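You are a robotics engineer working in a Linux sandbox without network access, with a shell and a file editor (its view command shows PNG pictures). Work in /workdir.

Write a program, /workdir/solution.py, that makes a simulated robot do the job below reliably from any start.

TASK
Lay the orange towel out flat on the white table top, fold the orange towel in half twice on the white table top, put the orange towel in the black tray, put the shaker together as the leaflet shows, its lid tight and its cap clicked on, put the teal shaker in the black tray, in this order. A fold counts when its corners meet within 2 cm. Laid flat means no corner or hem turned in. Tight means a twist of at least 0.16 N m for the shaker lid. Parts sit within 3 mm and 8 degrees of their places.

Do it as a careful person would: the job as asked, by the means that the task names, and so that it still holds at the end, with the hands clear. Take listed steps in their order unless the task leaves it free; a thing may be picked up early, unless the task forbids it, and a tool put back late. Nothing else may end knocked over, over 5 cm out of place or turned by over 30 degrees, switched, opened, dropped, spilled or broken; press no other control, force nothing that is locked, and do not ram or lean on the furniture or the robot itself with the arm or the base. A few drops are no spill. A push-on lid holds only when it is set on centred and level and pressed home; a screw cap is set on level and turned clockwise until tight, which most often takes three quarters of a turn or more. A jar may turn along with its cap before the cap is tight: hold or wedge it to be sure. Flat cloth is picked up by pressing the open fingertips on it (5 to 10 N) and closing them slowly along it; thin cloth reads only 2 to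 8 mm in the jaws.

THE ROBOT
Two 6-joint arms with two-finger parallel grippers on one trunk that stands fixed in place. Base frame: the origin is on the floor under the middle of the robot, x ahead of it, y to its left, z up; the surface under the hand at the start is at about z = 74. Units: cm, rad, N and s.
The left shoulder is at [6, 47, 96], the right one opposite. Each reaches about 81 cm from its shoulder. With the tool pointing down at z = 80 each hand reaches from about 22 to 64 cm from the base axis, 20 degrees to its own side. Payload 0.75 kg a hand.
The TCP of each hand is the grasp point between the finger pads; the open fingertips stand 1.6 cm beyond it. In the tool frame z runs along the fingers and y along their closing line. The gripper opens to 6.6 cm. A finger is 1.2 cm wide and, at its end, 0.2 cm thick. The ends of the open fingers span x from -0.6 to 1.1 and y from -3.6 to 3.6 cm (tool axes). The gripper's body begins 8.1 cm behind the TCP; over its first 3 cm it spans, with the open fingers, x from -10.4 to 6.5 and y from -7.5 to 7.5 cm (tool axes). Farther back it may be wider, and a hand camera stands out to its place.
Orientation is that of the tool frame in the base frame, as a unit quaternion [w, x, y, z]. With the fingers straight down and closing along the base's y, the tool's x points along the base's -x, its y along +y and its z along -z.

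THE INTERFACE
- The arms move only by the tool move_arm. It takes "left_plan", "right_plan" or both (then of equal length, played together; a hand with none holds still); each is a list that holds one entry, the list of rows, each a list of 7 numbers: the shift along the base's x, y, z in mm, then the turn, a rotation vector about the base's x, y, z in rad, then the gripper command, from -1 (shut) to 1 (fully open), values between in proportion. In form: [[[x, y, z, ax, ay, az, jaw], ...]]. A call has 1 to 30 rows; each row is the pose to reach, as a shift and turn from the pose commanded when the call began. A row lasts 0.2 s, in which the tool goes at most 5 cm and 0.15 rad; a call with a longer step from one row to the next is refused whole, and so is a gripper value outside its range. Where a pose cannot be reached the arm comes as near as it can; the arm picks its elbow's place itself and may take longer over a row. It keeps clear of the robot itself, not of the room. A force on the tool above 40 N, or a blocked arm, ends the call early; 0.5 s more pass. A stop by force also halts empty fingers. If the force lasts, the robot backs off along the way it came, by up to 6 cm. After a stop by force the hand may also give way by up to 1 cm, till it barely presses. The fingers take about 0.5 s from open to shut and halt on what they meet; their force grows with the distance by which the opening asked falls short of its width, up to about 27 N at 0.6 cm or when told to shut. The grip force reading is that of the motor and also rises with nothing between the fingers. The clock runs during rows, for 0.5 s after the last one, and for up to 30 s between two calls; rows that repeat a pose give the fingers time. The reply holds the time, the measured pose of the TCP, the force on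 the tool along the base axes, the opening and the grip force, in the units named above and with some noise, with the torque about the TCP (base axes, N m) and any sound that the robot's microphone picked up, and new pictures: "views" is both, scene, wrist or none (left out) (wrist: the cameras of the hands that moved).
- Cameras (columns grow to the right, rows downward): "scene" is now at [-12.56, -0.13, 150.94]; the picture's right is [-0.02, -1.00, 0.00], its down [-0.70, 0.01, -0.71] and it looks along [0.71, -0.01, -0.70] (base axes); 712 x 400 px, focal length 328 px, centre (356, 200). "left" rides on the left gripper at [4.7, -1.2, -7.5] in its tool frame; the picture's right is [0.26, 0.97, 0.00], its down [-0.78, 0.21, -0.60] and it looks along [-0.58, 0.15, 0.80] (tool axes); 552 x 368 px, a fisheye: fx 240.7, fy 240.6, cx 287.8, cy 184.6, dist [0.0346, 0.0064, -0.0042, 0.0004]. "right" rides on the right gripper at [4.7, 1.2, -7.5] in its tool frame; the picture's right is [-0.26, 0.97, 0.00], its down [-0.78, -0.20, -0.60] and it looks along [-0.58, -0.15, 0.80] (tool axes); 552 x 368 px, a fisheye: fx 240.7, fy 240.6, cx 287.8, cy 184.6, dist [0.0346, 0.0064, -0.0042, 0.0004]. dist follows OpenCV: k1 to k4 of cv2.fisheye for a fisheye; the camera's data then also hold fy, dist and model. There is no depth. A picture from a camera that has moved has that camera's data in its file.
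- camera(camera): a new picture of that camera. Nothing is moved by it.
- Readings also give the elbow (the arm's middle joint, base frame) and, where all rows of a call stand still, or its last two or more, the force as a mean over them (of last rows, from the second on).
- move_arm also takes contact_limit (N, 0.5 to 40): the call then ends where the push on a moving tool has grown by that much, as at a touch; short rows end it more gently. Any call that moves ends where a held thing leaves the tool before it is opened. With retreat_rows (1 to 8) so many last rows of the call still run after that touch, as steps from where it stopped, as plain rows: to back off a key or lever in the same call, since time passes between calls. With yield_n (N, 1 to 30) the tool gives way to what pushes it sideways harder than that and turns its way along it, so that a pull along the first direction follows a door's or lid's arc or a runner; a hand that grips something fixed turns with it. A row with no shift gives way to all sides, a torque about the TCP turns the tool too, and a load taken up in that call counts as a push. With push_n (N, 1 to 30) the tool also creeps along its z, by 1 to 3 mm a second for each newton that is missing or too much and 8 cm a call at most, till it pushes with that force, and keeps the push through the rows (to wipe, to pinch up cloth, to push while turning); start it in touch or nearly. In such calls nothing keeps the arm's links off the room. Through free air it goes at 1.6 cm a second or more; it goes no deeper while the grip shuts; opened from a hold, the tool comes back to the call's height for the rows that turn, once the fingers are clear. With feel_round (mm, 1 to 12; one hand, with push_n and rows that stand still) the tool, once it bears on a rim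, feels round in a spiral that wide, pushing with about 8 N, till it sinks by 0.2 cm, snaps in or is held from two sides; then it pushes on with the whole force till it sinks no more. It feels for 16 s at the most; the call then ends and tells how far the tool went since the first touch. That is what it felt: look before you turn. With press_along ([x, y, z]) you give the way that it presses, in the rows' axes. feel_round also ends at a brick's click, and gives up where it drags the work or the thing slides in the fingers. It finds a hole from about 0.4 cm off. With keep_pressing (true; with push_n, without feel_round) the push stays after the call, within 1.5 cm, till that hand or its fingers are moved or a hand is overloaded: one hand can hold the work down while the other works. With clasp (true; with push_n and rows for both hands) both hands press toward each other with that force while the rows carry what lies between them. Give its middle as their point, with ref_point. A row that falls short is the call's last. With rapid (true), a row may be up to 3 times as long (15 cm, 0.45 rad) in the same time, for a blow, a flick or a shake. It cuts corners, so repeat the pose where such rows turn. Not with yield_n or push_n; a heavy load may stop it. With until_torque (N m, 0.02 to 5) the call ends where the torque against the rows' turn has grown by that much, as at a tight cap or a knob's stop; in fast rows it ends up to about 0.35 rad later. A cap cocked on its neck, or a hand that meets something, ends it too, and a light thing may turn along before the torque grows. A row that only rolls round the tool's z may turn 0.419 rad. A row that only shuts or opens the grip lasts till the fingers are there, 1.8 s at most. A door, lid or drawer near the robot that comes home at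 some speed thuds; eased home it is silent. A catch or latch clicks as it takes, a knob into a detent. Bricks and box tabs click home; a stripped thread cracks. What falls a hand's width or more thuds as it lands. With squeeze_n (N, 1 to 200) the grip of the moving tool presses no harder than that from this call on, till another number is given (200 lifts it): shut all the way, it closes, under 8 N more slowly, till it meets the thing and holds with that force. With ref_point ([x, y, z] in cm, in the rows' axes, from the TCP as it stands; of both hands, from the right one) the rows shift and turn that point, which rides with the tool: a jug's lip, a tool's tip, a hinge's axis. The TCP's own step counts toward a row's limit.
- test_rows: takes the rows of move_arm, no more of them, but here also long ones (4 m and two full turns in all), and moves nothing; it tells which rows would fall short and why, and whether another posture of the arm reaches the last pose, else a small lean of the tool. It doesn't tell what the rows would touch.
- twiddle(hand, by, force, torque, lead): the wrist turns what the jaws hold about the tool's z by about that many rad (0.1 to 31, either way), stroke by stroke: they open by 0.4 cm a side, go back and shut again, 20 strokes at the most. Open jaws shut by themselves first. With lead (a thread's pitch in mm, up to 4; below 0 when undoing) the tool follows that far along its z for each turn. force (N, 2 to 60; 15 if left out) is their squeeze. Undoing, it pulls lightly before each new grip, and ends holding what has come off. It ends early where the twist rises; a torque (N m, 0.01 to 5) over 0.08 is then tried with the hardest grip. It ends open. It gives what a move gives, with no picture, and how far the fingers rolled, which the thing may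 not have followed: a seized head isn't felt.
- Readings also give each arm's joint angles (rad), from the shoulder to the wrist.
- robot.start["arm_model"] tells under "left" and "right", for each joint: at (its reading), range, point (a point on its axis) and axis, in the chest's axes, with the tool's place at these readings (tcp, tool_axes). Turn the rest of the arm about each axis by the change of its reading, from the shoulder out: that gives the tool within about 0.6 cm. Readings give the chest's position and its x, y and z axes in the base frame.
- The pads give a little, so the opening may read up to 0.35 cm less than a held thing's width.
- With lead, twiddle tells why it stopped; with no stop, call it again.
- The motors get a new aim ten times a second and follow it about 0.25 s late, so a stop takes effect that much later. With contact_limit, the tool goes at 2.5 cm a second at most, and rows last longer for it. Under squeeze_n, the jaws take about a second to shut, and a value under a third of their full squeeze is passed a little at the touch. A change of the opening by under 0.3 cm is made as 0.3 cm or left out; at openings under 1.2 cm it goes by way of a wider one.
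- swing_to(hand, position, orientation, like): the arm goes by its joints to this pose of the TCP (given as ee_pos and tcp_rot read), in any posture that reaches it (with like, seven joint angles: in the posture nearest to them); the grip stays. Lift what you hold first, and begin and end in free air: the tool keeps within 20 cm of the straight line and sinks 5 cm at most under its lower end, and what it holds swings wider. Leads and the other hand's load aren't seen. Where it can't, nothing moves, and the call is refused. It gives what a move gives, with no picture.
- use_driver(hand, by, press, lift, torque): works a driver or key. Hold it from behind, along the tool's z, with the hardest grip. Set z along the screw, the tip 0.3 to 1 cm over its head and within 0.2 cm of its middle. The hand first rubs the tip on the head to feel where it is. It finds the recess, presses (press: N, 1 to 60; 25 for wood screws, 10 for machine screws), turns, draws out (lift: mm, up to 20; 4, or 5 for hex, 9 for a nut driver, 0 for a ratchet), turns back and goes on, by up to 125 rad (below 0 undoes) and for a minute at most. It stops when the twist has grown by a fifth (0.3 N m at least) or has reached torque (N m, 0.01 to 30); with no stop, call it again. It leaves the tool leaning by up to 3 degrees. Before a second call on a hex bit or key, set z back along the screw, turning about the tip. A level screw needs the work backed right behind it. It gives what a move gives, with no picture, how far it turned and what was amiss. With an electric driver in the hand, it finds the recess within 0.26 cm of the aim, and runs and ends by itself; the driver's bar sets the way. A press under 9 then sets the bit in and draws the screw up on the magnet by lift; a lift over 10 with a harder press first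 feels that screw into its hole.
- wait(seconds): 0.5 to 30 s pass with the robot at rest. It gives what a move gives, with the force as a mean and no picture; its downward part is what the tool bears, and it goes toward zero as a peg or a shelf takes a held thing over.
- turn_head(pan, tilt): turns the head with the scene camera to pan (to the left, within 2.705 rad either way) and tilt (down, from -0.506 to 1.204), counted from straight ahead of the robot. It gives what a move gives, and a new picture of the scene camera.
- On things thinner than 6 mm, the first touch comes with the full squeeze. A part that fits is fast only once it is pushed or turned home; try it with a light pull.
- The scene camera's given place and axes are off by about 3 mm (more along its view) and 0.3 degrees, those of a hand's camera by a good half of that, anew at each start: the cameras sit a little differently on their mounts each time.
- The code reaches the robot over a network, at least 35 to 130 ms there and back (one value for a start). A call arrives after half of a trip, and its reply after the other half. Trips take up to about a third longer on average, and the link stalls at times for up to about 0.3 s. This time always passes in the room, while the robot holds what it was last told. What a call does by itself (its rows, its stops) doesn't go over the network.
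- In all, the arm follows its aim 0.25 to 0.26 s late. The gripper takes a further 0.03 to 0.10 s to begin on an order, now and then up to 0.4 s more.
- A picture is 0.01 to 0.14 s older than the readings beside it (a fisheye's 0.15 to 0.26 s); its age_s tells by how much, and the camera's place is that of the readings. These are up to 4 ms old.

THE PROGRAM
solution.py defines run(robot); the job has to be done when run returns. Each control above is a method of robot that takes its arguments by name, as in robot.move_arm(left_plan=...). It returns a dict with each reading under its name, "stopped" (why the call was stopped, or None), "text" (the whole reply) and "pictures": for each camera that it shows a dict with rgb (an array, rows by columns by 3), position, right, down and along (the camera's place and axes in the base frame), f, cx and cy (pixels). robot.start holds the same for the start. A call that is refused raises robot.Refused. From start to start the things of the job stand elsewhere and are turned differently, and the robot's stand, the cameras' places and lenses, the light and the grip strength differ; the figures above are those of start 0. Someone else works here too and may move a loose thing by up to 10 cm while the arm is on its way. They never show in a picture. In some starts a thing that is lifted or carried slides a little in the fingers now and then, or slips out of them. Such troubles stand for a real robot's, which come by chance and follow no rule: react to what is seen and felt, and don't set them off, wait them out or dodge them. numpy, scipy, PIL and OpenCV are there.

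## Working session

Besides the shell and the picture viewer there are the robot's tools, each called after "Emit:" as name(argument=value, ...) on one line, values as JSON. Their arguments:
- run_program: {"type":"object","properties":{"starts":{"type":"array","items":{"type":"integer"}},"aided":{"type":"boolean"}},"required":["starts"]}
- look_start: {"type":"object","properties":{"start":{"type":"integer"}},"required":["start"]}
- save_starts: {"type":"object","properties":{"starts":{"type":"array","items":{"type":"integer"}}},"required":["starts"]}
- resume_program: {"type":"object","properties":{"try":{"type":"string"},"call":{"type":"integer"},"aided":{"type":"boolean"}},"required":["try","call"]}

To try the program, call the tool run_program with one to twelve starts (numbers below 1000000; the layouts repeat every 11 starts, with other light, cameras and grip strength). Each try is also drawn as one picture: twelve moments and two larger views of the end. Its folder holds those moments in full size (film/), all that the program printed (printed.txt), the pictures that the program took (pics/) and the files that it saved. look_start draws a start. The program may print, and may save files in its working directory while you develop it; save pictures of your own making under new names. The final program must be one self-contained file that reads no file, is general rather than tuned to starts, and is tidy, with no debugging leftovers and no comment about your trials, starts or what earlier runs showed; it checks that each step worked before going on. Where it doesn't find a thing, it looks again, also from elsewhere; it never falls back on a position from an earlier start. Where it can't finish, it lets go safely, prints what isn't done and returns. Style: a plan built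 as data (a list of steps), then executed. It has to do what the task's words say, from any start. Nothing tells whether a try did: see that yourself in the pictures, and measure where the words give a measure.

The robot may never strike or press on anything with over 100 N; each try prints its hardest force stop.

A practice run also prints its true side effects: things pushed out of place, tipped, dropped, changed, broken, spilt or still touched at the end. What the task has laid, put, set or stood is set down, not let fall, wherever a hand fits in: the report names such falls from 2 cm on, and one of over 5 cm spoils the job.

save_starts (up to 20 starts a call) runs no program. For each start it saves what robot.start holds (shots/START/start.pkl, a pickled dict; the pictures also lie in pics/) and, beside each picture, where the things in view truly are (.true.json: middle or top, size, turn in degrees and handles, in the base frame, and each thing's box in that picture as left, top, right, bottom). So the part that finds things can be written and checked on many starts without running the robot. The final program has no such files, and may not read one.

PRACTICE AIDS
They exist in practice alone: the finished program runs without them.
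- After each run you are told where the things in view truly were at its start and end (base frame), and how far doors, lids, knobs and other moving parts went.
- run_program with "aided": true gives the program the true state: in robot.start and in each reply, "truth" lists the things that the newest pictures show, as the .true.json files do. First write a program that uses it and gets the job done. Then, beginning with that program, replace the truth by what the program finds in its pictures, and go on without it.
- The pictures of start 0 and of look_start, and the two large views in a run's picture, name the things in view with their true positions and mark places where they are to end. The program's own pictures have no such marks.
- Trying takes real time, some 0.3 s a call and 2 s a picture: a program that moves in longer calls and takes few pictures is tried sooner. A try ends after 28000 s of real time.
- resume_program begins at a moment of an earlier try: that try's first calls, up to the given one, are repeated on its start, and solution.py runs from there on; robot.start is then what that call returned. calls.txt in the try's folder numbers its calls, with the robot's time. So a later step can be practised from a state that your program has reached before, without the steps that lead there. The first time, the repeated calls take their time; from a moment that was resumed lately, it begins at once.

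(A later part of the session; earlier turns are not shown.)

View /workdir/tmp/m.png

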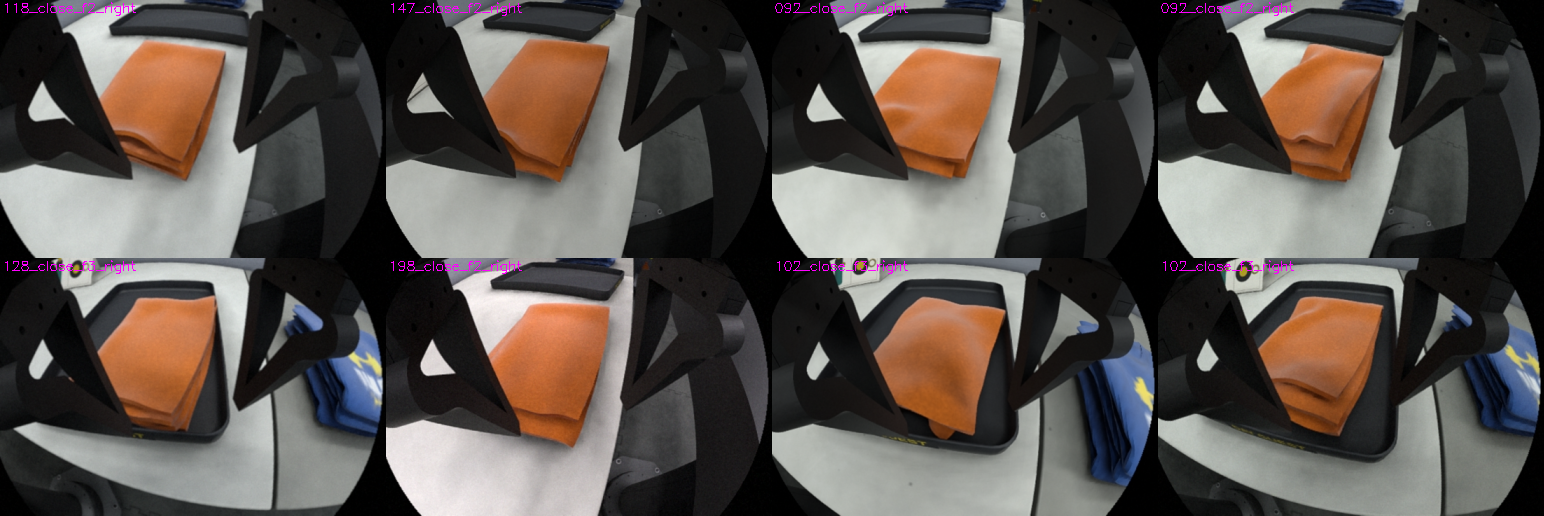

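```bash
cd /workdir && ls && wc -l src/*.py && cat src/g_cloth.py
```

```text
__pycache__
bak
dev
pics
runs
shots
solution.py
src
start0
tmp
   170 src/a_core.py
   410 src/b_rig.py
   231 src/c_see.py
   229 src/d_bench.py
   192 src/e_parts.py
   153 src/f_towel.py
   482 src/g_cloth.py
   409 src/h_shaker.py
   108 src/i_plan.py
  2384 total


# ---------------------------------------------------------------- handling the towel

# layers: the opening from which they are pinched at an edge, and the hand's roll at first and at last
EDGE_PINCHES = {1: (3.6, 8.0, 8.0), 2: (4.8, 10.0, 18.0), 4: (6.2, 15.0, 30.0)}


class Pinch:
    """How a hand takes hold of cloth: where its fingertips meet, and from which opening.

    At an edge one finger rests on the cloth. The hand shifts by `pin` as it closes, so that this
    finger stays put, and it rolls, so that the other one sweeps along the table and under all layers.
    """

    def __init__(self, spot, R, opening, pin, rolls=(0.0, 0.0), layers=1):
        self.spot, self.R, self.opening, self.pin, self.rolls, self.layers = spot, R, opening, pin, rolls, layers

    def pose(self, up=0.0, share=0.0):
        """The hand with its fingertips so far above what they touch, and closed by this share."""
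        opening = (1 - share) * self.opening
        R = turn(np.cross(self.pin, UP), np.interp(share, (0, 0.6), self.rolls)) @ self.R
        p = self.spot - (1 - share) * self.pin - R @ TIPS
        stack = max(0.8 * CLOTH * (self.layers - 1) - opening * abs(R[2, 1]), 0.0)
        return p + (TABLE + stack + up - lowest_tip(p, R, opening)) * UP, R

    def fits(self, bench, arm):
        points = hand_points(*self.pose(), self.opening)
        off_tray = bench.off_tray(points[points[:, 2] < TABLE + 3])
        return (bench.room(points).min() > 0.5 and (off_tray.min() > 0.6 or off_tray.max() < -1.8)
                and all(arm.reaches(*self.pose(*stage), 0.6) for stage in ((-0.6, 0.6), (-0.6, 0), (7, 0), (2.5, 1))))


def corner_pinches(bench, arm, corner):
    """The ways for this hand to take the corner, each with its cost; the hand keeps off the leaflet at the back."""
    outward, zone = arm.outward(corner.point), bench.zone()
    for off in range(-180, 180, 15) if norm((corner.point - arm.kin.shoulder)[:2]) < 72 else ():
        yaw = bearing(corner.inward) + off
        swing = abs(wrap(yaw - outward))
        closing = heading(yaw + 90) * np.sign(heading(yaw + 90) @ corner.inward)
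        edgewise = min(1.0, 1.42 * closing @ corner.inward)
        for lean in range(0, 37 if swing < 40 else 13, 4) if swing < 150 else ():
            pinch = Pinch(corner.point + (1.8 + 0.7 * edgewise) * corner.inward,
                          tool(yaw, lean, yaw + 180 * (swing > 90)), 5.5 - 1.9 * edgewise, 1.2 * edgewise * closing)
            points = hand_points(*pinch.pose(), pinch.opening) - zone
            overhang = max((points[:, 0] - 0.3 * points[:, 2]).max() - TOWEL[1] - 2.5, 0)
            yield (0.01 * lean + 0.001 * (swing + abs(off)) + 0.3 * (off % 45 > 0) + 0.3 * edgewise + 0.1 * overhang,
                   pinch)


def corner_pinch(bench, arm, corner):
    """The best way for this hand to take the corner; None if there is none."""
    options = sorted(corner_pinches(bench, arm, corner), key=lambda option: option[0])
    return next((pinch for _, pinch in options if pinch.fits(bench, arm)), None)


def edge_pinch(bench, arm, edge, inward, along, layers=1, rolling=(1.0, 0.5, 0.0)):
    """A pinch across the edge at this spot, the hand leant `along` it as the reach asks; None if there is none."""
    opening, *rolls = EDGE_PINCHES[layers]
    pinches = (Pinch(edge + (0.81 * opening - 0.9) * inward, tool(bearing(along), lean), opening, 0.31 * opening * inward,
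                     share * np.array(rolls), layers) for share in rolling for lean in range(0, 31, 3))
    return next((pinch for pinch in pinches if pinch.fits(bench, arm)), None)


def hem_pinch(bench, arm, corner, inward, **options):
    """A pinch across the long hem, just beside this hand's corner of it; None if there is none."""
    along = np.cross(UP, inward) * -arm.sign * np.sign(inward[0])
    return edge_pinch(bench, arm, corner.point + ASIDE * along, inward, along, **options)


def has_cloth(arm):
    return 0.1 < arm.opening < 3.0


def pinch_up(job, pinches):
    """Press the open fingertips on the cloth, close them slowly and lift."""
    rig = job.rig
    for arm, pinch in pinches.items():
        rig.move(arm, *pinch.pose(1.5), opening=pinch.opening)
    rig.follow({arm: [pinch.pose(1.5)] for arm, pinch in pinches.items()})
    rig.follow({arm: [pinch.pose(-0.6)] for arm, pinch in pinches.items()}, speed=2, free=False)
    for _ in range(3):
        shut = min(1 - arm.opening / pinch.opening for arm, pinch in pinches.items())
        shares = np.minimum(1, np.arange(max(shut, 0) + 0.1, 1.25, 0.1))
        if rig.send({arm: (arm.aims([(*pinch.pose(-0.6, share), None) for share in shares]),
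                           [jaw_for(pinch.opening * (1 - share)) for share in shares])
                     for arm, pinch in pinches.items()}, free=False, squeeze_n=200):
            break
    rig.follow({arm: [(arm.p + 2.5 * UP, arm.R)] for arm in pinches}, speed=5)


def take(job, corners, pinch_at, layers=1):
    """Pinch the towel at these corners, {arm: corner}, aiming anew from close by; give the corners as seen there.

    A hand that misses tries again.
    """
    def pinches(outlines):
        options = {arm: corners[arm] and pinch_at(arm, corners[arm], outline) for arm, outline in outlines.items()}
        if not all(options.values()):
            raise Trouble("a corner of the towel cannot be got at")
        return options

    corners, empty = dict(corners), list(corners)
    for _ in range(3):
        for arm, pinch in pinches(dict.fromkeys(empty)).items():
            job.bench.go(arm, *pinch.pose(6.0), opening=FULL_OPENING)
        outlines = {arm: Outline(job.bench, job.rig.look(arm), Grid.around(corners[arm].point, 12), layers * CLOTH)
                    for arm in empty}
        corners.update({arm: outline.tip(-corners[arm].inward, corners[arm].point) for arm, outline in outlines.items()})
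        pinch_up(job, pinches(outlines))
        for arm in empty:
            job.twists[arm] = wrap(bearing(-arm.R[:, 0]) - bearing(corners[arm].inward))
        empty = [arm for arm in empty if not has_cloth(arm)]
        if not empty:
            return corners
    raise Trouble("a corner of the towel was missed")


def take_corners(job, corners):
    take(job, corners, lambda arm, corner, _: corner_pinch(job.bench, arm, corner))


def take_hem(job, corners, inward, **options):
    corners = take(job, corners, lambda arm, corner, _: hem_pinch(job.bench, arm, corner, inward, **options))
    job.twists = {arm: -45 * arm.sign for arm in corners}
    return corners


def let_go(job, arms, opening=4.5, onward=np.zeros(3), rows=6):
    """Open slowly, the lower finger keeping its height, then slip out from under the hem and rise."""
    shares = np.arange(1, rows + 1) / rows
    job.rig.send({arm: (arm.aims([(arm.p + share * (opening / 2 * abs(arm.R[2, 1]) * UP + 0.5 * onward), arm.R, None)
                                  for share in shares]), [jaw_for(share * opening) for share in shares])
                  for arm in arms})
    job.rig.follow({arm: [arm.reaching(arm.tips + out * onward + up * UP, arm.R) for out, up in ((2.0, 1), (2.5, 6))]
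                    for arm in arms}, speed=4)


def tow(job, routes, speed=8.0):
    """Move hands that hold cloth."""
    if not job.rig.follow(routes, speed=speed) or not all(has_cloth(arm) for arm in routes):
        raise Trouble("the towel slipped from the fingers")


def survey(job, height=CLOTH):
    """The towel's outline with the free hands out of the picture."""
    job.bench.park()
    return Outline(job.bench, job.rig.scene(), WORK, height)


# ---------------------------------------------------------------- spreading the towel

def zone_point(bench, x, y, z):
    """A point counted from the middle of the near edge of the towel's stretch."""
    return bench.zone() + [x, TOWEL[0] / 2 + y, z]


def true_corners(outline, flaw=1.2):
    return sorted((corner for corner in outline.corners() if corner.flaw < flaw), key=lambda corner: corner.flaw)


def trail(job, arm):
    """Hang the towel from one hand and trail its lowest point, always a corner, onto the table; give that."""
    side = arm.sign
    hang, way = at((job.bench.zone()[0] + 7, -13 * side), TABLE), heading(70 * side)

    def over(along, up):
        return arm.touching(hang + along * way + up * UP)

    first = at(arm.tips + 4 * side * heading(90), max(arm.tips[2] + 12, TABLE + 14))
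    tow(job, {arm: [arm.touching(first), over(22, 46), over(12, 57), over(0, 57)]}, speed=11)
    job.rig.call("wait", seconds=1.5)
    spots, cloth, _ = hanging(job.rig.scene(), arm.tips, heading(bearing(hang)))
    length = np.clip(arm.tips[2] - spots[cloth][:, 2].min(initial=arm.tips[2]), 30, 52)
    tow(job, {arm: [over(0, length + 1), over(12, length - 4), over(32, length - 19)]})
    return Outline(job.bench, job.rig.scene()).tip(-way)


def tow_abreast(job, places, span, way, speed=8.0):
    """Move both hands through (x, z, lean), each turned as its corner will lie: the cloth between (0) or beyond (1)."""
    routes = {arm: [] for arm in job.rig.arms}
    for arm, (x, z, *lean) in itertools.product(routes, places):
        point = zone_point(job.bench, x, arm.sign * span / 2, z)
        swing = wrap(job.twists[arm] - arm.sign * (90 - 45 * way) - arm.outward(point))
        routes[arm].append(arm.touching(point, arm.outward(point) + np.clip(swing, -150, 150), *lean))
    tow(job, routes, speed)


def stretch(job, way):
    """Lift the towel with both hands and part them until it is taut; give how far apart they then are."""
    left, right = job.rig.arms
    tow(job, {arm: [(arm.p + max(TABLE + 9 - arm.tips[2], 0) * UP, arm.R)] for arm in job.rig.arms})
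    apart = norm((left.tips - right.tips)[:2])
    for span in (26.0, 29.0, 32.0, 35.0, 37.5, 39.5, 41.0, 42.5, 44.0, 46.5, 49.0, 51.0, 52.5):
        if span > min(apart - 3, 37):
            tow_abreast(job, [(18, 31.5)], span, way)
            apart = norm(left.tips - right.tips)
            if apart < span - 0.9:
                break
    return apart


def lay_tips(job):
    """Trail the two corners that hang from the taut diagonal onto the table, the nearer one on top.

    That corner ends a long hem from the farther hand, so the other hand lets go to take it.
    """
    left, right = job.rig.arms
    middle, span = (left.tips + right.tips) / 2, norm(left.tips - right.tips) - 0.5
    job.rig.call("wait", seconds=1.5)
    arm = left if front_flap(job.rig.scene(), middle) > 0 else right
    tow_abreast(job, [(-3.0, 30.0)], span, 0)
    job.rig.call("wait", seconds=1.0)
    tow_abreast(job, [(-2.5, 25.0), (7.0, 20.5), (20.0, 13.5)], span, 0)
    tow(job, {arm: [arm.touching(zone_point(job.bench, 27.0, 18.0 * arm.sign, 2.5), -90 * arm.sign)]}, speed=6)
    let_go(job, [arm])
    return {arm: survey(job).tip(heading(180 - 25 * arm.sign))}


def lay(job, lean):
    """Draw the held hem taut, touch the lower one down and draw the held one on over it, toward the robot."""
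    span = stretch(job, 1) - 0.3
    if not TOWEL[0] - 9 < span < TOWEL[0] + 1:
        raise Trouble("the hands do not hold a long hem")
    inside = max((TOWEL[0] - span) / 2, 1.0)
    length, end = TOWEL[1] - inside, inside - 0.8 + 0.04 * lean
    touch = end + length + 3.0
    tow_abreast(job, [(touch + 4, length + 4)], span, 1, speed=7)
    job.rig.call("wait", seconds=1.5)
    tow_abreast(job, [(touch + 4, length + 2), (touch - 9, length - 4), (end + 4, 2.8, lean), (end, 1.0, lean)], span, 1)
    let_go(job, job.rig.arms, 4.5, heading(180) * (lean > 0))


def hold_diagonal(job, outline):
    """Get two opposite corners into the hands and draw the towel taut between them."""
    rig, bench = job.rig, job.bench
    corners = true_corners(outline, 2.0) + [outline.tip(heading(way)) for way in range(0, 360, 30)]
    options = sorted(((corner.flaw + cost + 0.3 * (arm is rig.left), arm, corner, pinch) for arm in rig.arms
                      for corner in corners if corner for cost, pinch in corner_pinches(bench, arm, corner)),
                     key=lambda option: option[0])
    arm, corner = next(((arm, corner) for _, arm, corner, pinch in options if pinch.fits(bench, arm)), (None, None))
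    if arm is None:
        raise Trouble("no edge of the towel can be got at")
    take_corners(job, {arm: corner})
    for _ in range(3):
        other = rig.other(arm)
        take_corners(job, {other: trail(job, arm)})
        if stretch(job, 0) > np.hypot(*TOWEL) - 4.5:
            return
        tow_abreast(job, [(14, 31.5)], 24, 0)
        rig.grip([arm], 4.5, rows=6)
        bench.park(arm)
        arm = other
    raise Trouble("no opposite corners of the towel came to hand")


def clean_hems(job, outline):
    """The long hems that can be taken as the towel lies, the near one first: (corners, the way inward)."""
    corners = outline.four_corners()
    for a, b, way in ((corners[0], corners[3], 1), (corners[1], corners[2], -1)):
        if a and b and TOWEL[0] - 2.1 < norm(a.point - b.point) < TOWEL[0] + 1.2 and a.point[1] > b.point[1] + 35:
            ends, inward = dict(zip(job.rig.arms, (a, b))), way * np.cross(unit(a.point - b.point), UP)
            if all(hem_pinch(job.bench, arm, corner, inward) for arm, corner in ends.items()):
                yield ends, inward


def spread(job):
    """Get the ends of a long hem into the hands and lay the towel down from them."""
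    outline, relaid = survey(job), job.relaid
    box, hem = outline.rectangle(), next(clean_hems(job, outline), None)
    job.relaid += 1
    if relaid < 3 and hem and outline.area > 900:
        take_hem(job, *hem)
    elif relaid < 1 and measures(box, (13.0, 19.0), (41.0, 48.0)):       # folded once: upright hands take the upper layer
        take_hem(job, dict(zip(job.rig.arms, corners_of(box)[::3])), axes_of(box)[0], rolling=[0.0])
    else:
        job.relaid = 0
        hold_diagonal(job, outline)
        take_corners(job, lay_tips(job))
    lay(job, 25 if job.relaid else 0)


def corners_of(box):
    return [Corner(point, unit([box[k - 1] - point, box[k - 3] - point]), 0.0) for k, point in enumerate(box)]


def sides(box):
    return np.linalg.norm(box - np.roll(box, -1, 0), axis=1)


def axes_of(box):
    """The ways ahead and to the left along the towel."""
    across = unit(box[0] + box[1] - box[2] - box[3])
    return np.cross(across, UP), across


def measures(box, depth, length):
    """Whether there is an oblong, and its sides lie within these limits."""
    return box is not None and all(low < side < high for side, (low, high) in zip(sides(box), [depth, length] * 2))


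def is_flat(job):
    outline = survey(job)
    box = outline.box()
    return (measures(box, (28.0, 30.5), (42.9, 45.8)) and outline.area > 1250
            and job.bench.off_zone(box).max() < 3.5 and job.bench.inset_at(box).min() > 0.5)


def drop_cloth(job):
    """Lower whatever cloth the hands hold onto the table and let it go."""
    arms = [arm for arm in job.rig.arms if has_cloth(arm)]
    high = [arm for arm in arms if arm.tips[2] > TABLE + 6]
    if high:
        job.rig.follow({arm: [arm.touching(zone_point(job.bench, x, 12 * arm.sign * (len(arms) - 1), z))
                              for x, z in ((22, min(arm.tips[2] - TABLE, 25)), (6, 3))] for arm in high}, speed=8)
    if arms:
        let_go(job, arms)


# ---------------------------------------------------------------- folding the towel

SKEW = 1.0                # the first fold's upper layer lies this far left, as the second fold takes up less of it
ASIDE = 1.5
SIDE = 6.6
LEANS1, END1, OPEN1, ROWS1, OUT1 = (0, 14, 28), 1.4, 3.5, 6, 1.0
LEANS2, END2, OPEN2 = (55, 55, 18), 2.2, 4.0
LEAN3 = 25


class Flap:
    """The part of the towel that a hand turns over onto a corner."""

    def __init__(self, arm, corner, onward, inward, aside, half, layers, leans):
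        self.arm, self.corner, self.layers = arm, corner, layers
        self.onward, self.inward = onward, inward       # the way the flap goes, and along its hem from the corner
        self.aside, self.half = aside, half             # from the corner to the fingers, and to the fold
        self.leans = leans                              # of the hand: over the fold, halfway down, at the end
        self.radius = half - 6.2 + 0.4 * layers         # from the fold to the fingertips, too short at first

    def pose(self, along, up, lean):
        point = self.corner + self.aside * self.inward + (along - self.half) * self.onward + up * UP
        return self.arm.touching(point, bearing(self.inward), lean, bearing(-self.onward))

    def swung(self, angle, lean, more=0.0):
        return self.pose(*(self.radius + more) * heading(angle)[:2], lean)

    def rising(self):
        arc = ((155, 0.0), (130, 0.0), (110, 0.5), (90, 1.0))[self.layers - 1:]
        return [self.swung(angle, share * self.leans[0], 0.8) for angle, share in arc]

    def halfway(self):
        return [self.swung(48, self.leans[1])]

    def falling(self):
        slack = 1.4 * self.layers - 1.1
        return [self.swung(24, (self.leans[1] + self.leans[2]) / 2 if self.layers == 1 else 0.8 * self.leans[2]),
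                self.pose(self.radius + slack, (END1, END2)[self.layers - 1], self.leans[2])]

    def excess(self, bench, view):
        """Find the corner anew, and tell by how much the part that lies still exceeds a half."""
        grid = Grid.around(self.corner - 0.5 * self.half * self.onward, 0.5 * self.half + 9)
        corner = Outline(bench, view, grid, self.layers * CLOTH).tip(unit(self.onward - self.inward), self.corner)
        fold = Outline(bench, view, grid, 2 * self.layers * CLOTH).tip(unit(-self.onward - 0.5 * self.inward),
                                                                       self.corner - self.half * self.onward)
        if corner is None or fold is None:
            return 0.0
        self.corner = corner.point
        return (corner.point - fold.point) @ self.onward - self.half


def turn_over(job, flaps, view_for):
    """Lift the flaps over, roll the fold on until it halves the towel, and lay them down."""
    tow(job, {flap.arm: flap.rising() for flap in flaps}, speed=6)
    for flap in flaps:
        flap.excess(job.bench, view_for(flap.arm))
    for _ in range(7):
        tow(job, {flap.arm: flap.halfway() for flap in flaps}, speed=5)
        excesses = np.array([flap.excess(job.bench, view_for(flap.arm)) for flap in flaps])
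        if excesses.min() < -0.8:
            for flap, excess in zip(flaps, excesses):
                flap.radius += min(excess, 0.0)
            tow(job, {flap.arm: [flap.swung(angle, share * flap.leans[0], 1.0)
                                 for angle, share in ((90, 1.0), (125, 0.5), (90, 1.0))] for flap in flaps}, speed=6)
        elif excesses.max() > 0.45:
            for flap, excess in zip(flaps, excesses):
                flap.radius += np.clip(1.2 * excess, 0.5, 1.5) * (excess > 0.45)
        else:
            break
    tow(job, {flap.arm: flap.falling() for flap in flaps}, speed=5)


def seen_box(job, layers):
    outline = survey(job, layers * CLOTH)
    box = outline.box() if layers == 1 else outline.rectangle()
    if box is None:
        raise Trouble("the towel's corners are not to be made out")
    return box


def fold_lengthwise(job):
    """Both hands take the far corners and lay them on the near ones."""
    rig, box = job.rig, seen_box(job, 1)
    ahead, across = axes_of(box)
    job.relaid = 0
    taken = take_hem(job, dict(zip(rig.arms, corners_of(box)[1:3])), -ahead)
    outline, flaps = Outline(job.bench, rig.scene()), []
    for arm, point in zip(rig.arms, box[::3]):
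        corner, inward = outline.tip(unit(arm.sign * across - ahead), point), -arm.sign * across
        aside = (arm.tips - taken[arm].point) @ inward - arm.sign * SKEW
        flaps.append(Flap(arm, corner.point if corner else point, -ahead, inward, aside, 14.5, 1, LEANS1))
    turn_over(job, flaps, rig.look)
    let_go(job, rig.arms, OPEN1, -OUT1 * ahead, ROWS1)


def is_strip(job):
    return measures(survey(job, 2 * CLOTH).rectangle(), (13.4, 15.3), (42.5, 46.3))


def take_end(job, corner, ahead, inward, side, layers):
    """Pinch all layers of an end of the folded towel, so far from its near corner; give that corner as seen there."""
    def pinch_at(arm, corner, outline):
        middle = corner.point + side * ahead
        edge = outline and outline.edge(middle, -inward)
        return edge_pinch(job.bench, arm, middle if edge is None else edge, inward, ahead, layers)

    arm = job.rig.right
    corner = take(job, {arm: corner}, pinch_at, layers)[arm]
    if arm.opening < 0.19 * layers:
        raise Trouble("not all layers of the towel came to hand")
    return corner


def fold_crosswise(job):
    """The right hand takes the strip's end, draws the other end well within its reach, and lays the one on the other."""
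    rig, arm, box = job.rig, job.rig.right, seen_box(job, 2)
    ahead, across = axes_of(box)
    taken = take_end(job, corners_of(box)[3], ahead, across, SIDE, 2)
    start, aside = at(arm.tips, TABLE), (arm.tips - taken.point) @ ahead - 0.3
    goal = max(job.bench.tray_edge() + 24.0, -7.0)
    tow(job, {arm: [arm.touching(start - back * across + up * UP, bearing(ahead))
                    for back, up in ((1, 6), (7, 10), (start[1] - goal + 35.3, 12))]}, speed=6)
    corner = Outline(job.bench, rig.scene(), WORK, 2 * CLOTH).tip(
        unit(across - ahead), box[0] + (goal - box[0][1]) * across)
    if corner is None:
        raise Trouble("the left end of the towel is not to be seen")
    turn_over(job, [Flap(arm, corner.point, across, ahead, aside, 22.0, 2, LEANS2)], lambda _: rig.scene())
    let_go(job, [arm], OPEN2, across)


def is_folded(job):
    return measures(survey(job, 3 * CLOTH).rectangle(), (13.4, 16.3), (20.5, 23.5))


def stow_towel(job):
    """Lift the folded towel by its open end, which keeps the layers together, and lay it in the near half of the tray."""
    rig, bench, arm, box = job.rig, job.bench, job.rig.right, seen_box(job, 3)
    bench.follow_tray(rig.scene())
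    ahead, across = axes_of(box)
    take_end(job, corners_of(box)[0], ahead, -across, 6.3, 4)
    start = at(arm.tips, TABLE)
    tow(job, {arm: [arm.touching(start - over * across + up * UP, bearing(ahead))
                    for over, up in ((1.5, 8), (7, 17), (14, 26))]}, speed=6)

    def over_tray(places, speed):
        middle, along, length, _ = bench.tray
        end = middle - (length / 2 - 7.0) * heading(along)
        tow(job, {arm: [arm.touching(end + out * heading(along) + up * UP, along + 90, lean, along)
                        for out, up, lean in places]}, speed)

    bench.follow_tray(rig.scene())
    over_tray([(22, 26, 0)], 8)
    rig.call("wait", seconds=1.5)
    over_tray([(22, 22, 0), (15, 17.5, 10), (6, 9, 25), (0, 2.6, LEAN3)], 6)
    let_go(job, [arm], 4.5, -0.7 * heading(bench.tray[1]))


def towel_in_tray(job):
    job.bench.park()
    scene = job.rig.scene()
    job.bench.follow_tray(scene)
    outline = Outline(job.bench, scene, WORK, TRAY_FLOOR + 3 * CLOTH)
    return 270 < outline.area < 420 and job.bench.off_tray(outline.points).max() < 0
```

```bash
cd /workdir; ls dev tmp
```

```text
dev:
base0.py
base1.py
brief.py
build.py
cam0.py
common.py
dry.py
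dry2.py
ed.py
harness.py
last.py
lg.sh
lib.py
mos.py
pairs.py
show.py
sl.sh
tw.py
two.py
x1.py
x10.py
x11.py
x12.py
x2.py
x3.py
x4.py
x5.py
x6.py
x7.py
x7_old.py
x8.py
x9.py

tmp:
a.png
a.py
all0.png
all1.png
b.png
c1.py
ck_t.pkl
dry
ds.pkl
ds.py
e1.py
e2.py
e3.py
e4.py
e5.py
e6.py
ev.py
f1.py
f2.py
fl.py
ik.py
k.py
m.png
m2.png
o.py
o10
o7
obs.pkl
obs10.pkl
obs7.pkl
oor.py
p.py
park.py
rim.py
seq.py
sp.py
t.py
t2.py
tab.py
z.py
```

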